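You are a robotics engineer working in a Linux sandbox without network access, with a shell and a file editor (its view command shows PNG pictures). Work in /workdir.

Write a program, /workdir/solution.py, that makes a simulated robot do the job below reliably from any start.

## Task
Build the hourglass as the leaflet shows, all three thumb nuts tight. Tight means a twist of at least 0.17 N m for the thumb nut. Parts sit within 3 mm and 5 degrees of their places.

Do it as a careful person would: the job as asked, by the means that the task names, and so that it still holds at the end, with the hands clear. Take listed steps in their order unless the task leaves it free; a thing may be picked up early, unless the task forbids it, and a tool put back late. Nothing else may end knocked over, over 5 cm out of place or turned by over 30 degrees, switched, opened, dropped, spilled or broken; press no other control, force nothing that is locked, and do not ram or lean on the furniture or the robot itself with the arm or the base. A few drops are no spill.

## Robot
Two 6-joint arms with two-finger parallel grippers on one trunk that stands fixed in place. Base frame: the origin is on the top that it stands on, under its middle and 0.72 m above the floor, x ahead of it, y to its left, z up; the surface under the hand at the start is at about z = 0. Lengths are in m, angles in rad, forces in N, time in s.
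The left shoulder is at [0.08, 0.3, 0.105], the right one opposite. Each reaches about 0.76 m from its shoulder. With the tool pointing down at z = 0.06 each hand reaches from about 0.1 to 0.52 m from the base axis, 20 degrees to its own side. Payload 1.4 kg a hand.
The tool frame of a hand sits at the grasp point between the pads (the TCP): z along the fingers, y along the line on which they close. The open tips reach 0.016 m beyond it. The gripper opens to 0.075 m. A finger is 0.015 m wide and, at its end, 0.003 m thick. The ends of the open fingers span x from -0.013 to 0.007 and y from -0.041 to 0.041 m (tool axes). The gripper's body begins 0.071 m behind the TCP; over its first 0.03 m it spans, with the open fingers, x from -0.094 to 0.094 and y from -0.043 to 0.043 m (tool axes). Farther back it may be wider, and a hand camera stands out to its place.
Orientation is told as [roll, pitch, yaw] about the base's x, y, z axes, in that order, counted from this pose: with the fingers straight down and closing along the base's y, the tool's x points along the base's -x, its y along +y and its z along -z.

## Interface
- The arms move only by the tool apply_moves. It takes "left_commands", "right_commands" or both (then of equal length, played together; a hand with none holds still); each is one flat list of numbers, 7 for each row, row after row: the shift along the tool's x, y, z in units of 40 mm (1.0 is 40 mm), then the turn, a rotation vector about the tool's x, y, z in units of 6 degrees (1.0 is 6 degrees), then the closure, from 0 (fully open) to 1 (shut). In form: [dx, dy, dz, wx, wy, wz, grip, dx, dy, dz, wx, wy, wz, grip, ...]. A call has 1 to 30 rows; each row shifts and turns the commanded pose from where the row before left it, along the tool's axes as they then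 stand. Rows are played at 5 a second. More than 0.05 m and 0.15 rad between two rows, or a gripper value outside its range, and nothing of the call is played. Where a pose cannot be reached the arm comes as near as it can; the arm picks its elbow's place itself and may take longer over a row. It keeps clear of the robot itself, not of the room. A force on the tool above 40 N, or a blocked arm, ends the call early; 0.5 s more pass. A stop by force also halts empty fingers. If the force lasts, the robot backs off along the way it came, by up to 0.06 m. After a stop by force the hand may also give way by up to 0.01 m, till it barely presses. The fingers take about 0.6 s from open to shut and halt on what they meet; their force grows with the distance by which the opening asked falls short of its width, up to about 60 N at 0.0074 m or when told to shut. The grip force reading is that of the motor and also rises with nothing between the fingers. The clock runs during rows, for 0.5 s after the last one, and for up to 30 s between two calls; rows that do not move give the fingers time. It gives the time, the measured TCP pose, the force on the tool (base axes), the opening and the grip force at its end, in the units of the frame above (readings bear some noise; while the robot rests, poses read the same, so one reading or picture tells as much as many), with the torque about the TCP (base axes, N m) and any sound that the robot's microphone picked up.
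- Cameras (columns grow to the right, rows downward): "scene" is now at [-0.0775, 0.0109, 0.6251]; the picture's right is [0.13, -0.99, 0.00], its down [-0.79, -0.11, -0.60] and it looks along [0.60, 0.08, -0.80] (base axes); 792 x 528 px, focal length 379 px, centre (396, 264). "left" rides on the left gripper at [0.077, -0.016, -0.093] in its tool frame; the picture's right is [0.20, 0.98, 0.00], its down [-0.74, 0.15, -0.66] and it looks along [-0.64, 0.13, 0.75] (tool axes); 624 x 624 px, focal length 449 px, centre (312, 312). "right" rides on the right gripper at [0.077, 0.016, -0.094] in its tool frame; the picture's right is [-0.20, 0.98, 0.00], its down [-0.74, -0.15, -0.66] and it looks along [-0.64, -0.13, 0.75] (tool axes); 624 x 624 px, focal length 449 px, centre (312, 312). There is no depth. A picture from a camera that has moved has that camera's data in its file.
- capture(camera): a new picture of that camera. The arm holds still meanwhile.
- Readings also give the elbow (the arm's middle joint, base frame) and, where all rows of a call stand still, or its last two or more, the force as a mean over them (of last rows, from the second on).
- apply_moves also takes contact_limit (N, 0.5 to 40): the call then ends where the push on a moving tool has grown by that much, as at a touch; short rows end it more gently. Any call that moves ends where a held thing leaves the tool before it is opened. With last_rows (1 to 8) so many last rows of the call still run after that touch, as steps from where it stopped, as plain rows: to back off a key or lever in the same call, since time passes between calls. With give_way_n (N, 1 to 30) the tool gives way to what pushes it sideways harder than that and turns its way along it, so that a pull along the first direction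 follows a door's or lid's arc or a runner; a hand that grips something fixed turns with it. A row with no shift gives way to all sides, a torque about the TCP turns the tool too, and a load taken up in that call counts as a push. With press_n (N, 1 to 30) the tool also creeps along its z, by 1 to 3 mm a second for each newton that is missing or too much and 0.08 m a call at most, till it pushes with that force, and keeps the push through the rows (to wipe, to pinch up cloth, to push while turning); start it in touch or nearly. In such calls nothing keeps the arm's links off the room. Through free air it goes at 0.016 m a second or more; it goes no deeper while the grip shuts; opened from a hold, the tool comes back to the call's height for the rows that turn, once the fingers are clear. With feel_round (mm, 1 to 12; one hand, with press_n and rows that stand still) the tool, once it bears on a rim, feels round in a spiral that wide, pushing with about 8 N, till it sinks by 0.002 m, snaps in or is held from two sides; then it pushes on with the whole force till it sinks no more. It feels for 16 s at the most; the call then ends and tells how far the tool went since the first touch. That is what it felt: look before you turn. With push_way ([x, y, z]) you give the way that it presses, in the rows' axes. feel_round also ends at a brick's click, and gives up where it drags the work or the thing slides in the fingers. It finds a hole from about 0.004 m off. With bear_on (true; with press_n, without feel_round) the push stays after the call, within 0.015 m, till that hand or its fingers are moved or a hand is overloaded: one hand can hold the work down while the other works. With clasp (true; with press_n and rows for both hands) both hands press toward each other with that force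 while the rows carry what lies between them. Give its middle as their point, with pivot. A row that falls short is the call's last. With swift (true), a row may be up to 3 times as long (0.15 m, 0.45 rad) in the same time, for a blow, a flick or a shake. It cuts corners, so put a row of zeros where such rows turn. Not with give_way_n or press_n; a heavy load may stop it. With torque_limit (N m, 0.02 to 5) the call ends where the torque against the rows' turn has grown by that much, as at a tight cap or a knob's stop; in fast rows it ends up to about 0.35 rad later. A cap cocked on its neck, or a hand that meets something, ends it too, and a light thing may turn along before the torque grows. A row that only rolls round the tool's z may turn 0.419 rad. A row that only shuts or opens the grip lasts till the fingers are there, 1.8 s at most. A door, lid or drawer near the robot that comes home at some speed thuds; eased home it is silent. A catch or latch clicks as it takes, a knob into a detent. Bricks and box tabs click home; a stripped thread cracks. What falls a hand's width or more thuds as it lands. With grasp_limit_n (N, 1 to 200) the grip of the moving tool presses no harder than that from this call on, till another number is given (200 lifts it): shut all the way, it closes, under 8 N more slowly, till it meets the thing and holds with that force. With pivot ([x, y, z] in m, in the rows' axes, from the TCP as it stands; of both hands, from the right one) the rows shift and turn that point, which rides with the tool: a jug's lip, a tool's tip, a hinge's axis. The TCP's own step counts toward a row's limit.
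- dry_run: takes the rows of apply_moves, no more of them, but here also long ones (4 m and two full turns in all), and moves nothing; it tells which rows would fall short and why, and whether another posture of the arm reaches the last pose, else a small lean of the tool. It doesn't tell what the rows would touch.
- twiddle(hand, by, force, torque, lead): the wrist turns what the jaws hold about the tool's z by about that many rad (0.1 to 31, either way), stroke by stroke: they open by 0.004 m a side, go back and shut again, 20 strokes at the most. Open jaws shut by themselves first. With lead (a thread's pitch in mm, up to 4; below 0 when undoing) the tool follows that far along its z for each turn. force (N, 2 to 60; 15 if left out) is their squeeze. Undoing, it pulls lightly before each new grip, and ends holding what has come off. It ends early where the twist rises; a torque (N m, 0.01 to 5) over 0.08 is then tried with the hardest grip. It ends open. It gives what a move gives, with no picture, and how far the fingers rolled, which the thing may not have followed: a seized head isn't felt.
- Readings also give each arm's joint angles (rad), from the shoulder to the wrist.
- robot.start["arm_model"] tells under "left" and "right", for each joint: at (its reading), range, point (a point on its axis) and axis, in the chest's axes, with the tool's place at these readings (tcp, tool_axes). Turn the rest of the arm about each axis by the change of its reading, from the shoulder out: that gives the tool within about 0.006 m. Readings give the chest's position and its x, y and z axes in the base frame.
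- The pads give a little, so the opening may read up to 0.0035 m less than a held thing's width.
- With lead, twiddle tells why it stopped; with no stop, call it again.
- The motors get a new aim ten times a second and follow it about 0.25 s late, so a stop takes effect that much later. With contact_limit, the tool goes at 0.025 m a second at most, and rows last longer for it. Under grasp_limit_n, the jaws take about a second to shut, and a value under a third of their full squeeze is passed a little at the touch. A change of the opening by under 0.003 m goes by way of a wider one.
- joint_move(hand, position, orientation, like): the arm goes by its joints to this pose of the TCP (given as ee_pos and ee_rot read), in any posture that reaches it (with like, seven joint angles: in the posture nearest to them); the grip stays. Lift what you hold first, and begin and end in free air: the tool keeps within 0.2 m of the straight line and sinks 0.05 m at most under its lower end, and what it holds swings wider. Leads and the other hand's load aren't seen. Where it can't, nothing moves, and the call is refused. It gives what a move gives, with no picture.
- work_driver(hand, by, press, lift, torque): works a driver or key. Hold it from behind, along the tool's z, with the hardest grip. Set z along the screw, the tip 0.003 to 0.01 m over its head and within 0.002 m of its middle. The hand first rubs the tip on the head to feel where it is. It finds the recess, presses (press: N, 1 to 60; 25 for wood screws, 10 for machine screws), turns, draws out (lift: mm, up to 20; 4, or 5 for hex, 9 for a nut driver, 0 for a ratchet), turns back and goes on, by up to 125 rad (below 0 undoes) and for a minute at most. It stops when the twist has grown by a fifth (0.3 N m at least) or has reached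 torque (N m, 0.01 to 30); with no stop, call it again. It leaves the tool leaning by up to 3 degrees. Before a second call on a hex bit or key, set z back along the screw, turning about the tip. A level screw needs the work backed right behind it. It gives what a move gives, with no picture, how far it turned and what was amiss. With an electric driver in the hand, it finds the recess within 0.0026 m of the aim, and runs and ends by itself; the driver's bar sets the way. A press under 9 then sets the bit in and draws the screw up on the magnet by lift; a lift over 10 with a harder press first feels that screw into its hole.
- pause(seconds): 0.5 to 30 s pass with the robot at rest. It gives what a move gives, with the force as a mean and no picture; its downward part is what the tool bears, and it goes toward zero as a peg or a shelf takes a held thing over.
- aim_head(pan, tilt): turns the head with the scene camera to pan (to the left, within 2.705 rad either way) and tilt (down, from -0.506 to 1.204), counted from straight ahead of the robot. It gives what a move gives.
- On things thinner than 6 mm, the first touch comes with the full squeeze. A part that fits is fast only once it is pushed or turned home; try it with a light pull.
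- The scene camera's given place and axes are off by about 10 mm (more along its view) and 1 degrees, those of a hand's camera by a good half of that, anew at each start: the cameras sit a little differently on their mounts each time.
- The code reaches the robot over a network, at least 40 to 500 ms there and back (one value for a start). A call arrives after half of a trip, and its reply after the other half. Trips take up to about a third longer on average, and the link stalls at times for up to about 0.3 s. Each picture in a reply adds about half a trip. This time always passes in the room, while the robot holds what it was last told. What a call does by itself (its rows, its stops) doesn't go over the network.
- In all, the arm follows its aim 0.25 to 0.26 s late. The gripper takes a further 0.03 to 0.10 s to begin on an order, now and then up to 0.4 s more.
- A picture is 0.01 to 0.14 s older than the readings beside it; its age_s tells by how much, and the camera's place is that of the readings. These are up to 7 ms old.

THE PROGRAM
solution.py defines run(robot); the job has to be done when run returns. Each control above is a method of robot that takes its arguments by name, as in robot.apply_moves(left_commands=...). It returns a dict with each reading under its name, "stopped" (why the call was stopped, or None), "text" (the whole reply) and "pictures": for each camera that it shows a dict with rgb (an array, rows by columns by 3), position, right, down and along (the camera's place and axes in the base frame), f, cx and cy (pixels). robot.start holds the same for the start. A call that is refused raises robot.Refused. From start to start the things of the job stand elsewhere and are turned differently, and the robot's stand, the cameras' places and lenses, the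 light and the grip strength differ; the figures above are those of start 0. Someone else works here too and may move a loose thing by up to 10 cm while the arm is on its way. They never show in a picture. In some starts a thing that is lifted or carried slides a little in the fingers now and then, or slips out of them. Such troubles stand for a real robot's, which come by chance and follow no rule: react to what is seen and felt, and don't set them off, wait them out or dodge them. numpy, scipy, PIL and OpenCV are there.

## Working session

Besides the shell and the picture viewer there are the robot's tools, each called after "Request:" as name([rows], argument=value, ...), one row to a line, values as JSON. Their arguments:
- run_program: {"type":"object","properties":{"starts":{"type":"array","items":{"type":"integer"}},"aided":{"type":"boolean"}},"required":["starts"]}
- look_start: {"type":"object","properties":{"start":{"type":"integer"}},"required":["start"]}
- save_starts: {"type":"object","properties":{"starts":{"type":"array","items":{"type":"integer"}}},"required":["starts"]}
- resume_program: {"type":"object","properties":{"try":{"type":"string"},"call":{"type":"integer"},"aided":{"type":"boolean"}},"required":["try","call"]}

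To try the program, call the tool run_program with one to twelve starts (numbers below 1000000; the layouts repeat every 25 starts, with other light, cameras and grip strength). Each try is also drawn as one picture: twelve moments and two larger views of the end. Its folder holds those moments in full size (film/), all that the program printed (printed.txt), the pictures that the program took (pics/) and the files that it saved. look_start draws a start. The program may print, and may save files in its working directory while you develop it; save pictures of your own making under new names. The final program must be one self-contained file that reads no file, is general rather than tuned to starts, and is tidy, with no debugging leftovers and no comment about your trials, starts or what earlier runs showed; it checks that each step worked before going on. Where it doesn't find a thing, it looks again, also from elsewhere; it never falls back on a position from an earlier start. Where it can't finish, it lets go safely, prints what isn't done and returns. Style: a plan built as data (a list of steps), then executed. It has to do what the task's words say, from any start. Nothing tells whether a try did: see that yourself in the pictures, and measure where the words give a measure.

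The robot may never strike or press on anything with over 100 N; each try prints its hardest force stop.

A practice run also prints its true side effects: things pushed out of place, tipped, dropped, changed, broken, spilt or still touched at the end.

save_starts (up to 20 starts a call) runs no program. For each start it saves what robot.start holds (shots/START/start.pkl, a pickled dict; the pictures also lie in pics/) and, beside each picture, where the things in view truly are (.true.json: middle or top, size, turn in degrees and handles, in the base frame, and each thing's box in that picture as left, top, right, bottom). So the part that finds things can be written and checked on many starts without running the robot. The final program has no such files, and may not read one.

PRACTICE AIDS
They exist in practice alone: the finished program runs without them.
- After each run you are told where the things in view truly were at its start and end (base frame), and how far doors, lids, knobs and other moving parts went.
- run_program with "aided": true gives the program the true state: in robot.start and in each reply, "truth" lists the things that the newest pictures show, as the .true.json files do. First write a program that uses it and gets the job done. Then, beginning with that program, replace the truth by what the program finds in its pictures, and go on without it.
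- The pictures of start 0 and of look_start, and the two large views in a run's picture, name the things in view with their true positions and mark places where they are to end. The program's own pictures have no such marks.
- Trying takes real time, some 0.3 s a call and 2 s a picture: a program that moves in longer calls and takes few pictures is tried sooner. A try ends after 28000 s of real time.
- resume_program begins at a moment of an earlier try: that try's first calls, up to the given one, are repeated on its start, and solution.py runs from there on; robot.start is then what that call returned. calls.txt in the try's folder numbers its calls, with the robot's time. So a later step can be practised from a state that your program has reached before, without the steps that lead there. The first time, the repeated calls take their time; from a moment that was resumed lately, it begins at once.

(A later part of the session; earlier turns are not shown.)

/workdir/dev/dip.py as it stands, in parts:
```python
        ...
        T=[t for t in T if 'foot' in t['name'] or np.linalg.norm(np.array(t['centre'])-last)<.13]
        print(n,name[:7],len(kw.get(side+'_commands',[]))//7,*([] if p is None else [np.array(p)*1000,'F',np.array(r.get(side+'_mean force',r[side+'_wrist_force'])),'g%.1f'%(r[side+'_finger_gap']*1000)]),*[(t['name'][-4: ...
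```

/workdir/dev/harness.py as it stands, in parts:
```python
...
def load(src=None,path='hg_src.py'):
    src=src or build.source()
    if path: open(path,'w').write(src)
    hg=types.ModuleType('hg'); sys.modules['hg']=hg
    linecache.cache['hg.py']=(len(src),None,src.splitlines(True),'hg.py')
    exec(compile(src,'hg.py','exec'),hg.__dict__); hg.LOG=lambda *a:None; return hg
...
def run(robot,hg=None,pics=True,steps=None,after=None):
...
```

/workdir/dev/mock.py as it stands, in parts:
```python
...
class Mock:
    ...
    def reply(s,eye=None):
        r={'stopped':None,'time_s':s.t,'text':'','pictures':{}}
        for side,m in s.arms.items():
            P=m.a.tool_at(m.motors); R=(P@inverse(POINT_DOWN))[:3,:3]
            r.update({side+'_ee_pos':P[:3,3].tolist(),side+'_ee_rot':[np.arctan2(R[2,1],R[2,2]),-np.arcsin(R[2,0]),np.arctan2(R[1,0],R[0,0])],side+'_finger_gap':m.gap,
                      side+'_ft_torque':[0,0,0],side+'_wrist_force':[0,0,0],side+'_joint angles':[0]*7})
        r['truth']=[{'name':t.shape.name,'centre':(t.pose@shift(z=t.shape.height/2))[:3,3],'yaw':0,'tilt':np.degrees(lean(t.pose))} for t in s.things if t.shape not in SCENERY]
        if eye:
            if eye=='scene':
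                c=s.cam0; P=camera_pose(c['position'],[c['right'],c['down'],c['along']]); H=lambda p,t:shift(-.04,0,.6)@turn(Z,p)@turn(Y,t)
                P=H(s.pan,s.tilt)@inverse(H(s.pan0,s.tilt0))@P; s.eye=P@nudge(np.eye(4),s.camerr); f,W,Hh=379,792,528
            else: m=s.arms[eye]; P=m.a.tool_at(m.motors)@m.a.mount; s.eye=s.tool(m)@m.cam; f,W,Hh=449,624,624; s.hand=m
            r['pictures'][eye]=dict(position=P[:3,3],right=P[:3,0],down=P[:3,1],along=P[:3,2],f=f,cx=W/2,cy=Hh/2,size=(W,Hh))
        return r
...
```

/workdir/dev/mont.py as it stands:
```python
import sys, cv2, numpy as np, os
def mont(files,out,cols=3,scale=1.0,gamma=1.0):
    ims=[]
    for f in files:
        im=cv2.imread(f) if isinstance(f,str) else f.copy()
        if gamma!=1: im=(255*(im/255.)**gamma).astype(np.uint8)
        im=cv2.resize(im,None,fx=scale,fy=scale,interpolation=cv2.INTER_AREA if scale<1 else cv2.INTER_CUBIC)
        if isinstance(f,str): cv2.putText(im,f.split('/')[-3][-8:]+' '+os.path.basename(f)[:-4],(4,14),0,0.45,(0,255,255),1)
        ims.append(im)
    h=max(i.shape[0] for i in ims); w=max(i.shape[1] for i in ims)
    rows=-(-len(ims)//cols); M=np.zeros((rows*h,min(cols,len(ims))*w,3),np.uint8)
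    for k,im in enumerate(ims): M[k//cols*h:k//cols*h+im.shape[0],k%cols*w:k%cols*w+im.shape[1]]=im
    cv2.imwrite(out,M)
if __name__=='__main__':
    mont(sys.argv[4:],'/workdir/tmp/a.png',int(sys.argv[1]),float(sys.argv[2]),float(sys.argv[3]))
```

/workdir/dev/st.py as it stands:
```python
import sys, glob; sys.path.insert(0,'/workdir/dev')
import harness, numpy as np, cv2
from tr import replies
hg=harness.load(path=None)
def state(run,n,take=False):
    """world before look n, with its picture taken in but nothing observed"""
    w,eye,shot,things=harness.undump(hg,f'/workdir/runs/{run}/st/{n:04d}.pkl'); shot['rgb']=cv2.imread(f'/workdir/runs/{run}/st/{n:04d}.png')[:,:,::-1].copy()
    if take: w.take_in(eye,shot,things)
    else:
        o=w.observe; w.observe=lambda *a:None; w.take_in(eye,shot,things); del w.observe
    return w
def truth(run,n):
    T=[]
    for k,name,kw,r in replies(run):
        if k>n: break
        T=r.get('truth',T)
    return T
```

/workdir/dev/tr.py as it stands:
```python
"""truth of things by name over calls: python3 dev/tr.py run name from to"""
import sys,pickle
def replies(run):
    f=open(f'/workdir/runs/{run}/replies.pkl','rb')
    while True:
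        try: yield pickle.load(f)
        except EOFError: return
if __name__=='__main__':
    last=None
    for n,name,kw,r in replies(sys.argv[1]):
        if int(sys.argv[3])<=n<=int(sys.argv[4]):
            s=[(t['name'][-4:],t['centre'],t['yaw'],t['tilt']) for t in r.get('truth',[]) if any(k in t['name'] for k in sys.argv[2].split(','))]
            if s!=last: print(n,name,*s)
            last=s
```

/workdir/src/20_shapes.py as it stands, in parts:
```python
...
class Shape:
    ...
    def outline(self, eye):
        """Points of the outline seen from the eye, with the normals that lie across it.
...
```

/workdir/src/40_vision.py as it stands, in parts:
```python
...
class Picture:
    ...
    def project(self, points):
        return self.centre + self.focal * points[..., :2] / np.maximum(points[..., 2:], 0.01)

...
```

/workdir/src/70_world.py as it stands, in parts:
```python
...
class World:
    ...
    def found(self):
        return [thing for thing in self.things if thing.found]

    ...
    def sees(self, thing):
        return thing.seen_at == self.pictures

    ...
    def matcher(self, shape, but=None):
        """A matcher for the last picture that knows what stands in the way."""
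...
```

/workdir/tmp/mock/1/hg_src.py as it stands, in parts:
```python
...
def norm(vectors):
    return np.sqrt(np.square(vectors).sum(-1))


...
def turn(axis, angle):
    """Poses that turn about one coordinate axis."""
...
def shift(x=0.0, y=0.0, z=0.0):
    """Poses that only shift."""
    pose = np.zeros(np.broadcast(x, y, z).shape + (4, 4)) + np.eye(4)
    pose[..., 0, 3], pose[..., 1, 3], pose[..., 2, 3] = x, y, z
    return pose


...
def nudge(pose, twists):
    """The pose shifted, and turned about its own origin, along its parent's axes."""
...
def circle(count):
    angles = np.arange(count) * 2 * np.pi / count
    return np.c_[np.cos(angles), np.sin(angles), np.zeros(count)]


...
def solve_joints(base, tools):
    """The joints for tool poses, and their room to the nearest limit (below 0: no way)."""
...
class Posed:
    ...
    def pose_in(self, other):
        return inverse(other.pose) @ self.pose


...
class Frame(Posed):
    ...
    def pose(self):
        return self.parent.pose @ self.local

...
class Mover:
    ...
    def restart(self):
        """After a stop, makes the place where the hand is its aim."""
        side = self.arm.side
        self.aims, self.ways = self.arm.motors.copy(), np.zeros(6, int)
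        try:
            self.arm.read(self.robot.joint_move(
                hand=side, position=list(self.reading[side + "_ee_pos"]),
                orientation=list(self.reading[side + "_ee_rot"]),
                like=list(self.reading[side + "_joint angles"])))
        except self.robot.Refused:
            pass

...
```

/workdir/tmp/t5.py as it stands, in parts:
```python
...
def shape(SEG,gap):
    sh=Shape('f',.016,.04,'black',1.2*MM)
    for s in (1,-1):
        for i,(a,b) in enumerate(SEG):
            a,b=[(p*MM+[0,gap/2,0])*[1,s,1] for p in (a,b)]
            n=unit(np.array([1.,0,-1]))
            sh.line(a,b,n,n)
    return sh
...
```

```bash
cd /workdir; awk '$1>=20' runs/011_start0/trace.txt | cut -c1-200 | head -60; echo; awk '$1>=40' runs/011_start9/trace.txt | cut -c1-200 | head -60
```

```text
  20   63.5    travel [ 0.154 -0.45   1.835  1.402  0.442  1.906] None -> None calls 2 cpu 0.2
  21   63.5    look left cpu 1.0 foot(0,4,-0) top(2,3,0) leaf(5,2,0) bulb(3,6,0) coll(-0,2,-0) nut(1,3,0) coll(-0,3,-0) nut(-1,2,0) nut(2,5,0) ring(1,6,-0)
  21   63.5   view left [0.157 0.253 0.006] 0.3 ring
  24   79.6     TEXT left hand out of reach, approached as far as the arm can: row 7 (row 7: the arm would meet the robot's body; short by 0.009 m and 0.122 rad)
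  24   79.6    travel [ 2.292  0.563  2.166  1.436  0.281 -0.516] None -> None calls 3 cpu 1.3
  25   79.6    look left cpu 0.1
  25   79.6 === step 5 put a collar on rod 1
  25   79.6 choose_pick World [collar,collar,collar] collar -> <3.4 left [131.  71.  13.] tilt 42> calls 0 cpu 1.3
  25   79.6 take left collar Grip <0.4 >
  26   82.4   open_to 0.04 -> None calls 1 cpu 0.0
  29   96.7   STOPPED apply_moves stopped in row 15 (left hand): the force on the tool passed its limit at 43 N (the readings are from after the stop); the commanded pose is now the measured one
  30   97.6   restart  -> None calls 1 cpu 0.0
  30   97.6  travel [-0.92  -0.294  2.275  0.965  0.711  1.275] 0.04 -> EXC calls 5 cpu 0.5
  30   97.6 PRINT   the left arm was stopped: stopped in row 15 (left hand): the force on the tool passed its limit at 43 N (the readings are from after the stop); the commanded pose is now the measur
  30   97.6 recover 
  31   99.7  withdraw  -> None calls 1 cpu 0.0
  31   99.7 === step 5 put a collar on rod 1
  31   99.7 choose_pick World [collar,collar,collar] collar -> <3.4 left [131.  71.  13.] tilt 42> calls 0 cpu 1.5
  31   99.7 take left collar Grip <0.4 >
  32  103.9  travel [-0.92  -0.294  2.275  0.965  0.711  1.275] 0.04 -> None calls 1 cpu 0.2
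  33  103.9  look left cpu 0.2 coll(0,3,-0)
  34  106.3  glide P[134.8  76.5  49.2] 0.022 -> None calls 1 cpu 0.0
  38  110.6  settle P[134.8  76.5  47.7] [0.135 0.076 0.048] arr(6, 6) -> True calls 4 cpu 0.0
  39  110.6  look left cpu 0.3 coll(0,3,-0) nut(-1,2,0)
  40  113.1  glide P[134.9  76.   31.1] 0.007 -> None calls 1 cpu 0.0
  47  120.8  settle P[134.9  76.   29.6] [0.135 0.076 0.03 ] arr(6, 6) -> False calls 7 cpu 0.1
  48  120.8  look left cpu 0.2 coll(0,2,-0)
  49  122.3  settle P[134.9  75.9  29.6] [0.135 0.076 0.03 ] arr(6, 6) -> True calls 1 cpu 0.0
  50  124.6  shut 12 -> None calls 1 cpu 0.0 gap 18.8
  51  127.1  glide P[146.2  68.   69.3] 0.011 -> None calls 1 cpu 0.0
  52  127.1  look left cpu 0.3 held?(-0,3,-0 t4/6)
  52  127.1 bring left collar
  53  133.4  travel [ 0.057 -0.181  1.657  1.212  0.58   0.857] -> None calls 1 cpu 0.3
  54  133.4  look left cpu 1.1 leaf(5,1,0) bulb(2,6,1) coll(1,5,1 t2/3) nut(1,3,-0) nut(2,4,0) ring(1,6,-0)
  54  133.4  glance [0.357 0.197 0.092]
  56  136.2   look scene cpu 1.3 !foot(130,153,37 t0/98) top(1,3,0) leaf(5,1,0) boar(-0,6,-0) bulb(2,5,1) nut(1,3,-0) !coll(33,15,-1) nut(-1,3,0) !coll(26,-50,-0) nut(2,4,0) ring(1,5,-0) ring(-1,3,0) 
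  56  136.2 PRINT   the foot is not where it had been seen; trying again
  56  136.2 recover 
  57  140.0  withdraw  -> None calls 1 cpu 0.0
  57  140.0 === step 5 put a collar on rod 1
  57  140.0 bring left collar
  58  142.9  travel [ 0.027 -0.228  1.705  1.135  0.493  0.666] -> None calls 1 cpu 0.2
  59  142.9  look left cpu 0.8 leaf(6,2,0) boar(-0,6,-0) bulb(1,6,1) coll(1,4,1 t2/2) nut(1,3,-0) nut(2,4,0) ring(1,5,-0)
  59  142.9  glance [0.357 0.197 0.092]
  61  145.2   look scene cpu 1.1 !foot(130,153,37 t0/98) top(1,3,0) leaf(6,2,0) boar(-0,6,-0) bulb(1,5,1) nut(1,3,-0) !coll(33,15,-1) nut(-1,3,0) !coll(26,-50,-0) nut(2,4,0) ring(1,5,-0) ring(-1,3,0) 
  61  145.2 PRINT Stopped: the foot is not where it had been seen. Not done: put a collar on rod 1; put a column on rod 1; put a collar on rod 2; put a column on rod 2; put a collar on rod 3; put a co
  61  145.2 let_go 
  63  154.8  travel [ 1.43 -0.15  1.3   1.45  0.    0.  ] -> None calls 2 cpu 0.3

  40   99.6   look left cpu 0.3 ring(-7,4,1)
  40   99.6  bring left ring
  42  109.3   travel [ 0.036  0.55   1.258  1.336  0.006 -1.094] -> None calls 2 cpu 1.2
  43  109.3   look left cpu 0.8 foot(-3,4,-0) colu(-5,5,2) ring(-3,6,-2 t3/0)
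  44  113.3   glide arr(5, 4, 4) 0.011 -> None calls 1 cpu 0.1
  45  114.5   glide arr(1, 4, 4) 0.011 -> None calls 1 cpu 0.0
  45  114.5  release left ring
  46  115.5   open_to 0.052 -> None calls 1 cpu 0.0
  47  119.2   withdraw  -> None calls 1 cpu 0.1
  47  119.2  locate left ring
  48  119.2   look left cpu 0.8 foot(-3,4,-0) boar(-8,3,0) colu(-5,5,2) ring(-3,5,-3 t2/0)
  48  119.2  push ring [0.419 0.23  0.013]
  49  124.0   withdraw  -> None calls 1 cpu 0.0
  50  128.3    open_to 0 -> None calls 1 cpu 0.0
  51  131.7    STOPPED apply_moves stopped in row 13 (left hand): the held thing left the tool; the commanded pose is now the measured one
  52  132.5    restart  -> None calls 1 cpu 0.0
  52  132.5   travel [ 0.331  0.778  1.253  1.179  0.783 -0.077] 0 -> EXC calls 3 cpu 0.4
  52  132.5 PRINT   the left arm was stopped: stopped in row 13 (left hand): the held thing left the tool; the commanded pose is now the measured one; trying again
  52  132.5 recover 
  53  135.1  withdraw  -> None calls 1 cpu 0.0
  53  135.1 === step 2 lay a cork ring in the foot's recess
  53  135.1 slide_in ring
  53  135.1  push ring [0.419 0.23  0.013]
  53  135.1   withdraw  -> None calls 0 cpu 0.0
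  54  136.2    open_to 0 -> None calls 1 cpu 0.0
  55  137.9    STOPPED apply_moves stopped in row 5 (left hand): the held thing left the tool; the commanded pose is now the measured one
  56  138.8    restart  -> None calls 1 cpu 0.0
  56  138.8   travel [ 0.331  0.778  1.253  1.179  0.783 -0.077] 0 -> EXC calls 3 cpu 0.3
  56  138.8 PRINT   the left arm was stopped: stopped in row 5 (left hand): the held thing left the tool; the commanded pose is now the measured one; trying again
  56  138.8 recover 
  57  139.9  withdraw  -> None calls 1 cpu 0.0
  57  139.9 === step 2 lay a cork ring in the foot's recess
  57  139.9 slide_in ring
  57  139.9  push ring [0.419 0.23  0.013]
  58  141.4   withdraw  -> None calls 1 cpu 0.0
  59  146.6   travel [ 0.331  0.778  1.253  1.179  0.783 -0.077] 0 -> None calls 1 cpu 0.3
  60  146.6   look left cpu 1.6 bulb(-3,6,1) colu(-5,5,2) !ring(53,15,-3 t2/0)
  61  150.6   glide P[466.3 306.9  35.3] 0.007 -> None calls 1 cpu 0.0
  65  154.6   settle P[466.3 306.9  34.3] [0.466 0.307 0.034] arr(6, 6) -> True calls 4 cpu 0.0
  66  159.0   glide P[451.8 286.6  34.3] 0.0035 -> None calls 1 cpu 0.0
  67  160.2   glide P[453.7 292.2  31.1] 0.007 -> None calls 1 cpu 0.0
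  67  160.2  locate left ring
  68  160.2   look left cpu 1.6 bulb(-3,6,1) !ring(41,-0,0)
  68  160.2   view left [0.438 0.257 0.024] 0.2 ring [[0.37  0.315 0.121]]
  69  168.8    travel [ 0.416  0.608  1.497  1.421  0.703 -1.71 ] None -> None calls 1 cpu 0.9
  70  168.8    look left cpu 1.4 !foot(39,9,-0) top(-2,3,-0) nut(-2,1,0) !ring(41,-0,0)
  70  168.8   view left [0.438 0.257 0.024] 0.2 ring [[0.37  0.315 0.121],[0.506 0.345 0.189]]
  72  181.1    travel [-0.358 -0.447  2.874 -0.239 -0.527 -1.739] None -> None calls 2 cpu 0.5
  73  181.1    look left cpu 2.3 !foot(45,1,-0) bulb(-4,7,1) coll(-6,3,-0) colu(-5,6,2) colu(-6,7,0) !ring(41,-4,-0)
  73  181.1   view left [0.438 0.257 0.024] 0.2 ring [[0.37  0.315 0.121],[0.506 0.345 0.189],[0.317 0.133 0.124]]
  75  192.4    travel [-0.232  0.326  1.31   1.445 -0.2   -1.971] None -> None calls 2 cpu 0.4
  76  192.4    look left cpu 2.1 !foot(45,1,-0) boar(-8,4,0) coll(-6,3,-0) colu(-5,6,2) !ring(41,-4,-0)
  76  192.4   forget ring -> None calls 0 cpu 0.0
  76  192.4 PRINT Stopped: the cork ring is not to be seen in its place. Not done: lay a cork ring in the foot's recess; stand the bulb in the ring; put the other cork ring on the bulb.
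  76  192.4 let_go 
  77  200.7  travel [ 1.43 -0.15  1.3   1.45  0.    0.  ] -> None calls 1 cpu 0.3
```

```bash
cd /workdir; cat > dev/lagv.py <<'E'
"""aims and motors over calls: python3 dev/lagv.py run from to [side]"""
import sys; sys.path.insert(0,'/workdir/dev')
from st import *; from hg import *
import pickle
np.set_printoptions(precision=3,suppress=True,linewidth=200)
def tool(r,side):
    a,b,c=r[side+'_ee_rot']; return shift(*r[side+'_ee_pos'])@turn(Z,c)@turn(Y,b)@turn(X,a)@POINT_DOWN
def walk(run,side='left'):
    base=np.array([.06,.3 if side=='left' else -.3,0]); cmd=None
    for n,name,kw,r in replies(run):
        rows=kw.get(side+'_commands')
        if cmd is None:
            k=int(run.split('start')[1]); s=pickle.load(open(f'/workdir/shots/{k%25}/start.pkl','rb')); cmd=tool(s,side)
        if rows:
            for row in np.reshape(rows,(-1,7)): cmd=cmd@nudge(np.eye(4),row[:6]*ROW_UNITS)
        if side+'_ee_pos' not in r: continue
        m=tool(r,side)
        if rows and r['stopped'] or name=='joint_move' and kw['hand']==side: cmd=m
        yield n,len(rows or [])//7,solve_joints(base,cmd)[0],solve_joints(base,m)[0],m,r
if __name__=='__main__':
    side=sys.argv[4] if len(sys.argv)>4 else 'left'; prev=None
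    for n,k,aim,mot,m,r in walk(sys.argv[1],side):
        if int(sys.argv[2])<=n<=int(sys.argv[3]):
            print(n,k,'mot',mot,'d',((mot-prev)*1000).round().astype(int),'lag',((aim-mot)*1000).round().astype(int),'z %.1f'%(m[2,3]*1000),'F',r[side+'_wrist_force'],*([r[side+'_joint angles']] if abs(np.delete(r[side+'_joint angles'],2)[0]-mot[0])>.01 else []))
        prev=mot
E
python3 dev/lagv.py 011_start1 390 412; python3 dev/lagv.py 011_start1 330 353;  python3 dev/lagv.py 011_start0 20 32
```

```text
390 7 mot [-0.426  0.492  0.859  1.339  0.05   0.024] d [  0   6  83 -49   3  -3] lag [ -5 -24  14 -22   9 -11] z 214.5 F [3.0, -1.4, 2.1] [0.426, 0.49, 0.0, 0.86, 1.34, 1.52, -0.024]
392 2 mot [-0.426  0.487  0.868  1.335  0.051  0.014] d [ 0 -5  9 -5  1 -9] lag [ -5 -30   5 -17   8 -16] z 214.2 F [2.0, -0.1, -0.1] [0.426, 0.487, 0.0, 0.869, 1.335, 1.52, -0.014]
393 2 mot [-0.426  0.472  0.871  1.33   0.052  0.001] d [  0 -15   3  -5   1 -13] lag [ -5 -25   2 -15   7 -15] z 219.9 F [1.4, -0.4, 0.3] [0.426, 0.473, 0.0, 0.869, 1.332, 1.52, -0.002]
394 2 mot [-0.427  0.476  0.872  1.33   0.05   0.002] d [ 0  3  1  0 -2  1] lag [ -4   6   1 -14   9  13] z 218.2 F [-1.4, 1.5, -1.1] [0.428, 0.475, 0.0, 0.873, 1.33, 1.52, -0.002]
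396 2 mot [-0.426  0.474  0.876  1.327  0.052  0.02 ] d [ 0 -2  3 -3  2 18] lag [ -5   8  -3 -11   7   9] z 218.1 F [-0.5, 0.5, -0.5] [0.428, 0.475, 0.0, 0.873, 1.33, 1.52, -0.019]
397 2 mot [-0.427  0.474  0.876  1.326  0.051  0.012] d [-1  0  0 -1 -1 -9] lag [ -4   8  -3 -11   8 -14] z 218.1 F [-0.5, 0.8, -1.7] [0.428, 0.475, 0.0, 0.873, 1.328, 1.52, -0.012]
399 2 mot [-0.428  0.474  0.875  1.327  0.05   0.013] d [-1  1 -1  0  0  1] lag [ -3   7  -2 -11   9  15] z 218.1 F [0.3, 0.5, -0.5] [0.428, 0.475, 0.0, 0.873, 1.328, 1.52, -0.012]
401 2 mot [-0.427  0.475  0.875  1.327  0.053  0.032] d [ 1  1 -1  1  3 19] lag [ -4   7  -2 -12   6  10] z 217.9 F [-0.2, 1.5, -0.2] [0.428, 0.475, 0.0, 0.873, 1.328, 1.518, -0.031]
402 2 mot [-0.428  0.476  0.875  1.327  0.052  0.023] d [-1  1  1  0 -1 -9] lag [ -3   6  -2 -11   7 -15] z 217.2 F [-1.5, 0.8, -1.4] [0.428, 0.475, 0.0, 0.876, 1.326, 1.518, -0.023]
404 4 mot [-0.429  0.481  0.877  1.325  0.051  0.018] d [-1  5  2 -2 -1 -5] lag [ -3  23  -4  -9   8 -10] z 214.7 F [-2.0, 0.9, 0.0] [0.428, 0.482, 0.0, 0.876, 1.326, 1.52, -0.017]
405 3 mot [-0.428  0.471  0.872  1.328  0.051  0.018] d [  0 -10  -5   3   0  -1] lag [ -3 -33   1 -13   8  -9] z 220.2 F [0.0, -0.3, -1.4] [0.428, 0.469, 0.0, 0.874, 1.326, 1.52, -0.017]
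407 2 mot [-0.429  0.47   0.878  1.324  0.05   0.025] d [-1 -2  6 -4 -1  7] lag [-3  8 -5 -8  9 10] z 219.3 F [0.9, -0.6, 0.0] [0.429, 0.471, 0.0, 0.876, 1.326, 1.52, -0.026]
409 5 mot [-0.429  0.489  0.873  1.327  0.052  0.029] d [ 0 19 -6  3  2  4] lag [ -2  15   0 -12   7   6] z 212.7 F [-0.8, 0.4, -0.9] [0.429, 0.485, 0.0, 0.876, 1.326, 1.52, -0.028]
410 3 mot [-0.428  0.474  0.876  1.326  0.052  0.03 ] d [  1 -15   3  -2   0   1] lag [ -3 -28  -2 -10   7   6] z 218.3 F [2.0, -0.9, 0.2] [0.428, 0.473, 0.0, 0.874, 1.326, 1.518, -0.03]
412 2 mot [-0.429  0.473  0.875  1.326  0.05   0.029] d [-2  0 -1  0 -2  0] lag [ -2 -29  -1 -20   9  15] z 218.7 F [0.7, -0.1, 1.3] [0.429, 0.473, 0.0, 0.874, 1.326, 1.52, -0.03]
331 4 mot [-0.723 -0.003  1.542  1.086 -0.546 -0.824] d [  6  -2  38 -29  15  -4] lag [ 10 -20  13 -25  12  -7] z 219.6 F [0.7, -0.2, 0.0] [0.724, -0.003, 0.0, 1.543, 1.087, 2.117, 0.824]
333 2 mot [-0.718 -0.003  1.548  1.081 -0.542 -0.828] d [ 5 -1  6 -5  5 -4] lag [ 10 -20  13 -21   7 -14] z 218.1 F [-0.3, -1.4, 1.2] [0.719, -0.003, 0.0, 1.546, 1.084, 2.114, 0.829]
335 5 mot [-0.719  0.009  1.551  1.079 -0.542 -0.837] d [-1 12  4 -3 -1 -9] lag [ 10  35   9 -18   8  -4] z 213.2 F [-2.1, 0.7, 4.7] [0.719, 0.009, 0.0, 1.552, 1.079, 2.114, 0.836]
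336 3 mot [-0.717 -0.018  1.551  1.078 -0.541 -0.836] d [  2 -27  -1  -1   1   1] lag [  8 -17  10 -17   7  -6] z 222.3 F [0.8, -0.9, 0.8] [0.717, -0.019, 0.0, 1.552, 1.079, 2.112, 0.836]
338 2 mot [-0.718 -0.01   1.555  1.078 -0.543 -0.832] d [-1  8  5  0 -1  3] lag [  9  18   5 -17   8  11] z 218.3 F [-0.1, -0.4, 0.0] [0.717, -0.012, 0.0, 1.557, 1.077, 2.114, 0.833]
339 2 mot [-0.717 -0.     1.557  1.076 -0.542 -0.839] d [ 0 10  2 -2  0 -7] lag [  9  10   4 -19   8  -8] z 214.5 F [-0.7, 1.2, 0.2] [0.717, -0.002, 0.0, 1.557, 1.077, 2.114, 0.838]
340 2 mot [-0.717 -0.006  1.557  1.072 -0.541 -0.839] d [ 1 -5 -1 -3  1  0] lag [  8 -20   4 -18   7 -10] z 216.7 F [1.4, -1.3, 0.0] [0.717, -0.007, 0.0, 1.557, 1.073, 2.112, 0.84]
342 2 mot [-0.716 -0.012  1.557  1.071 -0.542 -0.836] d [ 0 -6  0 -1 -1  3] lag [  8 -17   4 -17   8  15] z 218.9 F [1.2, -1.1, 0.0] [0.717, -0.012, 0.0, 1.557, 1.07, 2.112, 0.834]
343 2 mot [-0.717 -0.01   1.557  1.071 -0.541 -0.83 ] d [-1  2  0  0  1  5] lag [  8  10   4 -17  11  17] z 218.3 F [-1.1, 0.2, -0.5] [0.717, -0.012, 0.0, 1.557, 1.07, 2.112, 0.831]
345 2 mot [-0.716 -0.01   1.558  1.07  -0.538 -0.816] d [ 1  0  1 -1  3 14] lag [  8  13   3 -16  10  16] z 218.0 F [-0.7, -1.3, -0.1] [0.717, -0.012, 0.0, 1.559, 1.07, 2.11, 0.817]
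346 2 mot [-0.717 -0.011  1.559  1.069 -0.538 -0.827] d [ -1  -1   1  -1   0 -11] lag [  9  15   2 -15  10  -7] z 217.8 F [0.6, 0.2, 0.3] [0.717, -0.01, 0.0, 1.559, 1.07, 2.108, 0.827]
348 2 mot [-0.716 -0.009  1.558  1.071 -0.534 -0.824] d [ 1  2 -1  2  4  3] lag [  8  14   3 -17   6  18] z 217.0 F [0.2, 0.3, -0.3] [0.717, -0.009, 0.0, 1.559, 1.07, 2.105, 0.824]
349 2 mot [-0.716 -0.005  1.556  1.072 -0.534 -0.81 ] d [ 1  4 -3  1  0 14] lag [  7  10   5 -21   6  16] z 216.5 F [-1.0, 0.0, -0.9] [0.716, -0.009, 0.0, 1.559, 1.07, 2.105, 0.81]
350 2 mot [-0.716 -0.009  1.559  1.067 -0.534 -0.816] d [ 0 -4  4 -4  0 -7] lag [  7 -14   1 -18   6  -7] z 217.0 F [0.4, -0.4, -1.0] [0.716, -0.009, 0.0, 1.559, 1.07, 2.105, 0.819]
352 5 mot [-0.715  0.011  1.562  1.065 -0.54  -0.819] d [ 1 20  2 -2 -6 -3] lag [  7  20  -1 -17  12  -4] z 210.1 F [-1.4, 0.3, 0.6] [0.716, 0.012, 0.0, 1.559, 1.068, 2.11, 0.819]
353 22 mot [-0.725 -0.03   2.021  0.616 -0.556 -0.823] d [ -10  -41  459 -449  -15   -4] lag [ -1  16  10 -25  -9  -9] z 109.0 F [0.0, -1.3, 0.9] [0.726, -0.031, 0.0, 2.021, 0.618, 2.128, 0.826]
20 16 mot [ 0.152 -0.443  1.83   1.382  0.46   1.845] d [ 418  -16   25   24  396 1745] lag [  6 -12  17  11  12  13] z 226.7 F [0.5, -0.5, 1.3] [-0.154, -0.443, 0.0, 1.829, 1.382, 1.11, -1.847]
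22 25 mot [ 1.249 -0.066  1.78   1.078  0.244  0.994] d [1097  377  -49 -304 -216 -851] lag [ 11  18 -20 -13 -12 -17] z 155.1 F [-0.5, -0.3, -0.7] [-1.248, -0.065, 0.0, 1.778, 1.08, 1.328, -0.993]
23 25 mot [ 2.066  0.258  2.024  1.255  0.243 -0.121] d [  817   324   244   176    -1 -1115] lag [  9  16  11  16  16 -22] z 46.7 F [-0.4, -0.1, 0.0] [-2.066, 0.258, 0.0, 2.023, 1.257, 1.326, 0.122]
24 25 mot [ 2.193  0.318  2.114  1.352  0.272 -0.385] d [ 127   60   89   97   29 -264] lag [ 101  254   75   87   35 -197] z 49.7 F [-0.5, 0.6, 0.6] [-2.192, 0.318, 0.0, 2.112, 1.353, 1.299, 0.386]
26 1 mot [ 2.192  0.319  2.115  1.355  0.273 -0.394] d [-1  1  1  3  1 -8] lag [ 102  253   74   85   35 -188] z 50.1 F [-0.2, 0.1, 1.4] [-2.192, 0.318, 0.0, 2.115, 1.354, 1.297, 0.393]
27 22 mot [ 0.781 -0.437  2.192  1.005 -0.089 -0.171] d [-1411  -756    77  -350  -362   223] lag [ 397  340 -245  141  391   85] z 119.4 F [0.5, 0.3, -0.3] [-0.78, -0.44, 0.0, 2.194, 1.005, 1.66, 0.169]
28 22 mot [-0.706 -0.194  2.1    0.721 -0.201  0.184] d [-1487   243   -92  -284  -112   355] lag [ 602 -162 -345  176  522  105] z 114.2 F [0.4, 1.3, 0.3] [0.707, -0.195, 0.0, 2.1, 0.721, 1.772, -0.183]
29 22 mot [-1.055 -0.037  2.264  0.473  0.179  0.765] d [-348  157  164 -247  380  581] lag [0 0 0 0 0 0] z 33.8 F [-0.1, -0.2, 5.1] [1.054, -0.037, 0.0, 2.264, 0.475, 1.391, -0.766]
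30 0 mot [-1.052 -0.039  2.262  0.496  0.174  0.749] d [  3  -2  -2  23  -5 -17] lag [0 0 0 0 0 0] z 33.3 F [-0.8, -0.1, 0.2] [1.051, -0.04, 0.0, 2.262, 0.497, 1.396, -0.75]
31 7 mot [-1.049 -0.094  2.142  0.678  0.176  0.756] d [   3  -54 -120  182    2    8] lag [ -3 -10 -34  42  -2  -7] z 73.6 F [-0.1, -0.2, -1.1] [1.049, -0.094, 0.0, 2.142, 0.681, 1.395, -0.757]
32 9 mot [-0.922 -0.287  2.282  0.959  0.715  1.218] d [ 127 -193  141  280  540  462] lag [  5 -23  13  20  17 -18] z 86.7 F [0.6, -0.9, 0.4] [0.922, -0.286, 0.0, 2.281, 0.96, 0.855, -1.218]
```

```bash
cd /workdir; python3 dev/lagv.py 011_start1 411 430 | cut -c1-130; python3 dev/lagv.py 011_start1 165 181 | cut -c1-130; grep -E "step|line_up|settle|PRINT|TEXT|STOP|choose" runs/011_start26/trace.txt | awk '/step/{printf "\n%s", $0} /line_up/{printf " L"} /settle/{printf " %s%s", substr($(NF-4),1,1), $(NF-2)} /PRINT|TEXT|STOP/{printf "\n%s", $0}' | cut -c1-220
```

```text
412 2 mot [-0.429  0.473  0.875  1.326  0.05   0.029] d [-2  0 -1  0 -2  0] lag [ -2 -29  -1 -20   9  15] z 218.7 F [0.7, -0.1, 1.
413 2 mot [-0.429  0.472  0.877  1.324  0.052  0.039] d [ 1 -2  2 -2  2 10] lag [ -2 -27  -3 -22   7   9] z 218.9 F [2.1, -0.8, 0.
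414 2 mot [-0.429  0.472  0.874  1.315  0.051  0.035] d [ 0  0 -2 -9 -1 -5] lag [ -2 -27  -1 -17   8 -10] z 220.3 F [3.0, -0.8, -0
415 2 mot [-0.428  0.466  0.887  1.309  0.053  0.034] d [ 1 -6 12 -6  2 -1] lag [ -3 -24   3 -11   7  -9] z 219.6 F [1.1, -0.5, 0.
416 2 mot [-0.429  0.465  0.899  1.31   0.052  0.033] d [-1 -1 12  1 -1 -1] lag [ -2 -25  -1 -12   7  -8] z 216.3 F [1.9, -1.4, 0.
417 2 mot [-0.43   0.466  0.896  1.311  0.052  0.035] d [-1  1 -3  1  0  2] lag [ -2 -31   2 -22   7  10] z 216.7 F [3.0, 0.0, 0.2
418 2 mot [-0.429  0.453  0.898  1.297  0.053  0.047] d [  1 -13   2 -14   1  12] lag [ -2 -22  -1 -13   6   8] z 222.4 F [2.0, -1
420 2 mot [-0.429  0.453  0.918  1.295  0.053  0.048] d [ 0  0 20 -2 -1  1] lag [ -3   7  -2 -11   7   7] z 216.5 F [1.1, -0.3, 0.
421 2 mot [-0.429  0.454  0.914  1.296  0.052  0.041] d [-1  1 -4  1 -1 -7] lag [ -2 -24   2 -22   7 -13] z 217.3 F [0.3, -0.2, 0.
422 2 mot [-0.429  0.45   0.92   1.286  0.052  0.039] d [  0  -3   7 -10   0  -2] lag [ -2 -23  -5 -16   7 -11] z 217.5 F [1.8, -1
423 2 mot [-0.429  0.452  0.923  1.287  0.054  0.041] d [1 1 3 1 2 3] lag [ -3 -28   5 -17   5   8] z 216.1 F [2.5, -1.0, 1.3] [0.
424 2 mot [-0.43   0.444  0.926  1.281  0.053  0.043] d [-1 -7  3 -6 -2  1] lag [ -1 -26   2 -14   6  10] z 218.7 F [2.3, -0.1, 0.
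425 2 mot [-0.429  0.444  0.926  1.281  0.055  0.046] d [0 0 0 0 2 4] lag [ -2 -26   7 -14   4  11] z 218.6 F [1.1, -1.0, -0.3] [0
426 2 mot [-0.429  0.444  0.927  1.281  0.054  0.051] d [ 0  0  0  0 -1  5] lag [ -2 -25   8 -14   5  12] z 218.6 F [0.9, -1.3, -0
428 2 mot [-0.429  0.444  0.927  1.281  0.055  0.056] d [ 0  0  1 -1  1  5] lag [ -2 -25   8 -14   4  15] z 218.4 F [1.1, -0.8, 0.
429 2 mot [-0.43   0.443  0.928  1.28   0.053  0.053] d [-1 -1  1  0 -1 -3] lag [ -1 -25   7 -13   6 -17] z 218.4 F [2.2, -0.4, 0.
430 2 mot [-0.431  0.441  0.931  1.279  0.052  0.042] d [ -1  -2   3  -1  -1 -11] lag [ -1 -23   4 -12   7 -12] z 218.5 F [2.7, -1
166 2 mot [-0.486  0.163  1.417  1.098 -0.216 -0.484] d [ 0  1  8 -1  1  0] lag [-4 18  5 -3 -9 -9] z 190.6 F [0.1, 0.2, 0.2] [0.4
167 2 mot [-0.485  0.167  1.416  1.098 -0.216 -0.484] d [ 0  4 -1  0  0  0] lag [ -4  21   6 -13  -9 -14] z 189.7 F [0.1, -0.3, -0
168 2 mot [-0.487  0.171  1.417  1.096 -0.218 -0.504] d [ -2   4   2  -2  -3 -19] lag [ -2  20   4 -11  -8 -11] z 187.9 F [0.3, 1.
169 2 mot [-0.487  0.173  1.415  1.098 -0.217 -0.504] d [ 0  2 -2  2  1  0] lag [ -2  19   7 -13 -14 -11] z 187.8 F [-0.9, 1.4, 0.
170 2 mot [-0.485  0.171  1.415  1.099 -0.225 -0.507] d [ 2 -2  0  0 -8 -3] lag [ -4 -17   6 -13 -12  -8] z 188.6 F [1.2, -0.3, -0
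171 2 mot [-0.486  0.17   1.416  1.099 -0.227 -0.526] d [ -1   0   0   0  -2 -19] lag [ -3 -18  10 -13 -10 -12] z 188.7 F [0.5, -0
172 2 mot [-0.486  0.168  1.419  1.096 -0.228 -0.533] d [ 0 -2  3 -3 -1 -7] lag [ -3 -15   8 -10  -9 -10] z 188.8 F [1.6, -0.6, 0.
174 2 mot [-0.487  0.168  1.418  1.097 -0.23  -0.536] d [-1  0 -1  1 -2 -3] lag [ -2 -18  12 -12  -7  -9] z 188.8 F [0.4, -1.3, 0.
175 2 mot [-0.487  0.168  1.422  1.098 -0.23  -0.542] d [ 1 -1  4  1  0 -7] lag [ -3 -19  10 -12  -6  -9] z 187.9 F [2.9, -0.6, 1.
176 2 mot [-0.486  0.164  1.423  1.094 -0.231 -0.549] d [ 1 -3  1 -4  0 -7] lag [ -3 -17   9 -10  -6 -12] z 189.1 F [2.2, -1.1, 1.
177 2 mot [-0.487  0.164  1.424  1.092 -0.228 -0.539] d [-1 -1  1 -1  3 11] lag [ -2 -16   8  -8  10  13] z 189.0 F [2.8, -0.8, 1.
178 2 mot [-0.488  0.162  1.426  1.09  -0.229 -0.53 ] d [-1 -2  3 -2 -1  8] lag [ -1 -15   6  -6  13  14] z 188.9 F [1.1, -1.5, 0.
179 2 mot [-0.486  0.162  1.426  1.091 -0.223 -0.53 ] d [2 0 0 1 7 0] lag [ -3 -15   5  -7   6 -13] z 188.7 F [1.5, -1.0, 0.5] [0.
180 2 mot [-0.487  0.163  1.425  1.092 -0.224 -0.529] d [-1  1 -2  1 -1  1] lag [ -2 -16   7 -14   7  18] z 188.8 F [1.5, -0.3, 0.

   0    0.0 === step 0 lift the hands clear
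   2   14.4 === step 1 find the parts
  24   72.3 === step 5 put a collar on rod 1 T0 T1 T0 L T6
  51  117.2 === step 6 put a collar on rod 2 T1 T1 T0 L T4
  77  161.3 === step 7 put a collar on rod 3 T1 T2 T1 L T4
 109  214.4 === step 8 put a column on rod 1 T0 F7 T3 L T6
 148  274.6 === step 9 put a column on rod 2 T1 T5 T1 L T6
 184  330.6 === step 10 put a column on rod 3 T1 T5 T1 L T4 T2 T1 F7 L T6 F7 F7 F7 L T5 F7 F7 F7 L F7 T1 L F7 F7 F7 F7 L T5 F7 F7 F7
 378  527.6 === step 11 put the marble top on
 378  527.6 PRINT   no marble top can be taken as it lies; trying again
 379  529.9 === step 11 put the marble top on
 379  529.9 PRINT   no marble top can be taken as it lies; trying again
 380  531.5 === step 11 put the marble top on
 380  531.5 PRINT Stopped: no marble top can be taken as it lies. Not done: put the marble top on; screw a thumb nut tight on rod 1.
```

```bash
cd /workdir; cat > dev/zoom.py <<'E'
"""python3 dev/zoom.py run:n:shapeName ... -> tmp/a.png (raw and overlay crops about the held or named thing)"""
import sys; sys.path.insert(0,'/workdir/dev')
from st import *; from hg import *
from mont import mont
def crop(run,n,name,S=420):
    w=state(run,n,True); raw=cv2.imread(f'/workdir/runs/{run}/st/{n:04d}.png')
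    ts=[t for t in w.found() if name in t.shape.name]; t=min(ts,key=lambda t:norm(t.middle-w.arms['left' if w.eye=='scene' else w.eye].pose[:3,3]))
    P=w.picture.project(w.matcher(t.shape,t).outline(t.pose_in(w.camera))[0]); c=(P.min(0)+P.max(0))/2; h=max(np.ptp(P,axis=0))*.6+6; s=S/2/h
    M=np.array([[s,0,S/2-s*c[0]],[0,s,S/2-s*c[1]]]); im=cv2.warpAffine(raw,M,(S,S),flags=cv2.INTER_CUBIC); im=(255*(im/255.)**.7).astype(np.uint8); ov=im.copy()
    for q in P@M[:,:2].T+M[:,2]: cv2.circle(ov,tuple(int(x*8) for x in q),10,(0,255,0) if w.sees(t) else (0,0,255),-1,cv2.LINE_AA,3)
    return im,ov
if __name__=='__main__':
    L=[crop(a.split(':')[0],int(a.split(':')[1]),a.split(':')[2]) for a in sys.argv[1:]]
    mont([l[0] for l in L]+[l[1] for l in L],'/workdir/tmp/a.png',len(L))
E
python3 dev/zoom.py 011_start1:162:cork 011_start1:146:cork 011_start1:334:collar 011_start1:403:collar; grep -A3 "line_up" runs/011_start26/trace.txt | grep look | cut -c1-150 | head -30
```

```text
  39  100.1    look left cpu 0.4 foot(2,3,-0) coll(2,3,0)
  46  106.7    look left cpu 0.3 foot(2,3,-0) coll(1,3,0)
  67  146.2    look left cpu 0.3 foot(1,4,-0) coll(2,3,0)
  72  150.6    look left cpu 0.2 foot(1,4,-0) coll(2,3,0)
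  97  191.7    look left cpu 0.2 coll(2,3,0)
 102  196.1    look left cpu 0.2 coll(2,3,0)
 135  254.4    look left cpu 0.2 colu(-0,3,0)
 142  260.9    look left cpu 0.3 colu(0,3,0)
 171  310.1    look left cpu 0.4 colu(0,3,0) colu(0,3,0)
 178  316.7    look left cpu 0.4 colu(0,3,0) colu(-0,4,1)
 207  364.0    look left cpu 0.1 colu(-1,4,1 t0/2)
 212  368.2    look left cpu 0.1 colu(-2,3,-0 t0/2)
 228  382.5    look left cpu 0.2 colu(-1,3,1)
 235  388.9    look left cpu 0.1 colu(-0,3,0)
 262  413.8    look left cpu 0.2 colu(-1,3,1 t1/2)
 268  419.3    look left cpu 0.1 colu(-1,4,1)
 295  444.3    look left cpu 0.1 colu(0,3,-0)
 303  451.6    look left cpu 0.1 colu(-0,3,-0)
 308  456.1    look left cpu 0.1 colu(-1,3,0)
 316  463.4    look left cpu 0.2 colu(-1,3,1 t1/2)
 343  488.2    look left cpu 0.2 colu(1,3,0)
 349  493.6    look left cpu 0.1 colu(-0,3,-0)
```

View /workdir/tmp/a.png

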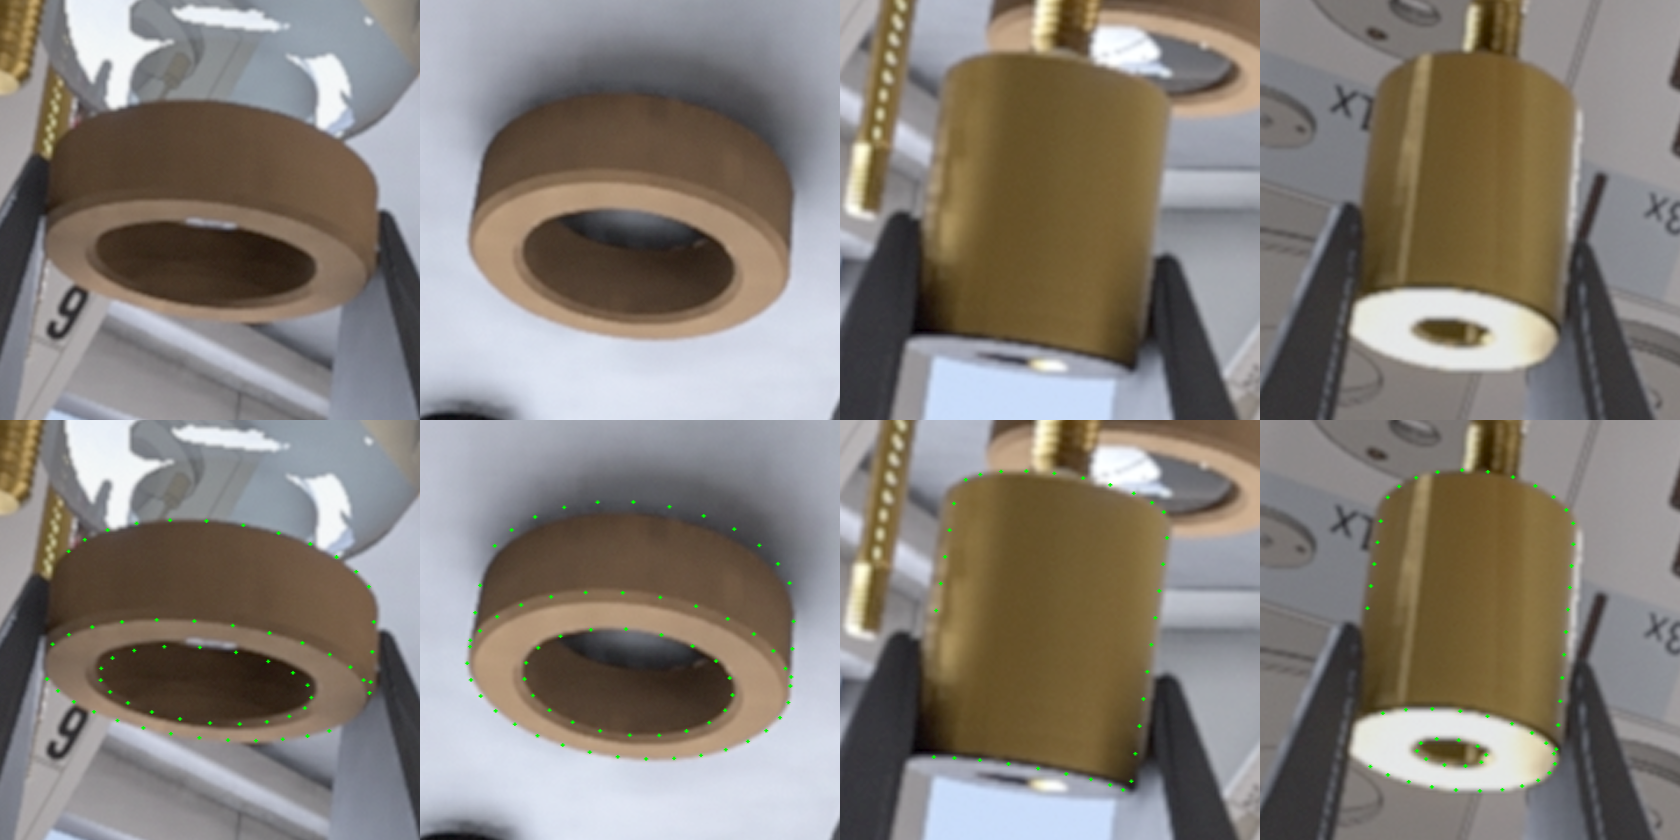

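```bash
cd /workdir; grep -n "look" runs/011_start26/trace.txt | awk '$2>=120 && $2<=212' | cut -c1-140; python3 dev/mont.py 3 0.66 0.8 runs/011_start26/ov/{0131,0142,0167,0178,0203,0212}.jpg 2>&1 | tail -1; ls runs/011_start26/ov | tr '\n' ' '
```

```text
157: 123  236.2  look left cpu 0.2 colu(0,4,1)
161: 129  245.1  look left cpu 0.5 boar(-1,4,-0) colu(-0,3,-0) colu(-1,3,0) colu(-2,4,0) coll(2,4,-0)
164: 131  249.8  look left cpu 0.6 boar(-1,4,-0) colu(1,3,-0) colu(-1,3,0) colu(-2,4,0)
166: 133  251.8   look scene cpu 0.6 foot(1,3,-0) top(1,1,0) leaf(4,3,0) boar(-1,4,-0) bulb(-1,5,1) colu(0,3,-0) coll(1,3,-1) nut(0,2,0) col
170: 135  254.4    look left cpu 0.2 colu(-0,3,0)
172: 142  260.9    look left cpu 0.3 colu(0,3,0)
178: 148  274.6  look left cpu 0.9 foot(1,4,-0) leaf(3,3,0) boar(-0,4,-0) colu(-0,3,0) coll(1,3,-1) colu(-1,4,0) coll(1,3,-0) colu(-2,4,0) c
184: 151  282.0  look left cpu 0.3 boar(-0,4,-0) bulb(-2,5,1) colu(-1,4,0) colu(-2,4,0)
187: 154  285.5  look left cpu 0.5 boar(-1,4,-0) bulb(-2,4,1) colu(-1,4,0) colu(-2,4,0)
190: 161  293.0  look left cpu 0.2 colu(-1,4,0)
194: 165  299.9  look left cpu 0.5 boar(-1,4,-0) bulb(-2,4,1) colu(-1,3,-0) colu(-2,4,0)
197: 167  305.1  look left cpu 0.7 leaf(3,3,0) boar(-1,4,-0) colu(-0,2,0)
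199: 169  307.1   look scene cpu 0.9 foot(1,4,-0) top(1,1,0) leaf(3,3,0) boar(-1,4,-0) colu(0,3,0) coll(1,3,-1) nut(0,3,0) colu(1,3,1) coll(
203: 171  310.1    look left cpu 0.4 colu(0,3,0) colu(0,3,0)
205: 178  316.7    look left cpu 0.4 colu(0,3,0) colu(-0,4,1)
211: 184  330.6  look left cpu 0.9 foot(1,4,-0) leaf(3,3,0) boar(-1,4,-0) colu(-0,3,0) coll(1,3,-1) colu(0,2,1) coll(0,3,-0) coll(1,4,-0)
217: 187  338.2  look left cpu 0.1 bulb(-2,4,0) colu(-2,4,0)
220: 190  341.6  look left cpu 0.2 bulb(-2,4,0) colu(-2,4,0)
223: 197  348.9  look left cpu 0.1 colu(-2,4,0)
227: 201  355.5  look left cpu 0.2 bulb(-2,4,0) colu(-3,3,-0)
230: 203  360.0  look left cpu 0.2 leaf(3,3,0) colu(-2,3,-1 t1/3)
232: 205  361.4   look scene cpu 0.5 foot(1,3,-0) top(1,1,0) leaf(3,3,0) boar(-1,4,-0) colu(-0,3,0) coll(1,3,-1) nut(0,3,0) colu(0,2,1) coll
236: 207  364.0    look left cpu 0.1 colu(-1,4,1 t0/2)
238: 212  368.2    look left cpu 0.1 colu(-2,3,-0 t0/2)
0000.jpg 0004.jpg 0006.jpg 0010.jpg 0012.jpg 0014.jpg 0016.jpg 0018.jpg 0020.jpg 0022.jpg 0024.jpg 0027.jpg 0029.jpg 0032.jpg 0035.jpg 0037.jpg 0039.jpg 0046.jpg 0051.jpg 0054.jpg 0057.jpg 0060.jpg 0063.jpg 0065.jpg 0067.jpg 0072.jpg 0077.jpg 0080.jpg 0083.jpg 0087.jpg 0091.jpg 0093.jpg 0095.jpg 0097.jpg 0102.jpg 0107.jpg 0109.jpg 0112.jpg 0114.jpg 0123.jpg 0129.jpg 0131.jpg 0133.jpg 0135.jpg 0142.jpg 0148.jpg 0151.jpg 0154.jpg 0161.jpg 0165.jpg 0167.jpg 0169.jpg 0171.jpg 0178.jpg 0184.jpg 0187.jpg 0190.jpg 0197.jpg 0201.jpg 0203.jpg 0205.jpg 0207.jpg 0212.jpg 0215.jpg 0217.jpg 0225.jpg 0228.jpg 0235.jpg 0243.jpg 0251.jpg 0259.jpg 0262.jpg 0268.jpg 0276.jpg 0284.jpg 0292.jpg 0295.jpg 0303.jpg 0305.jpg 0308.jpg 0316.jpg 0324.jpg 0332.jpg 0340.jpg 0343.jpg 0349.jpg 0357.jpg 0365.jpg 0373.jpg 0378.jpg 
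```

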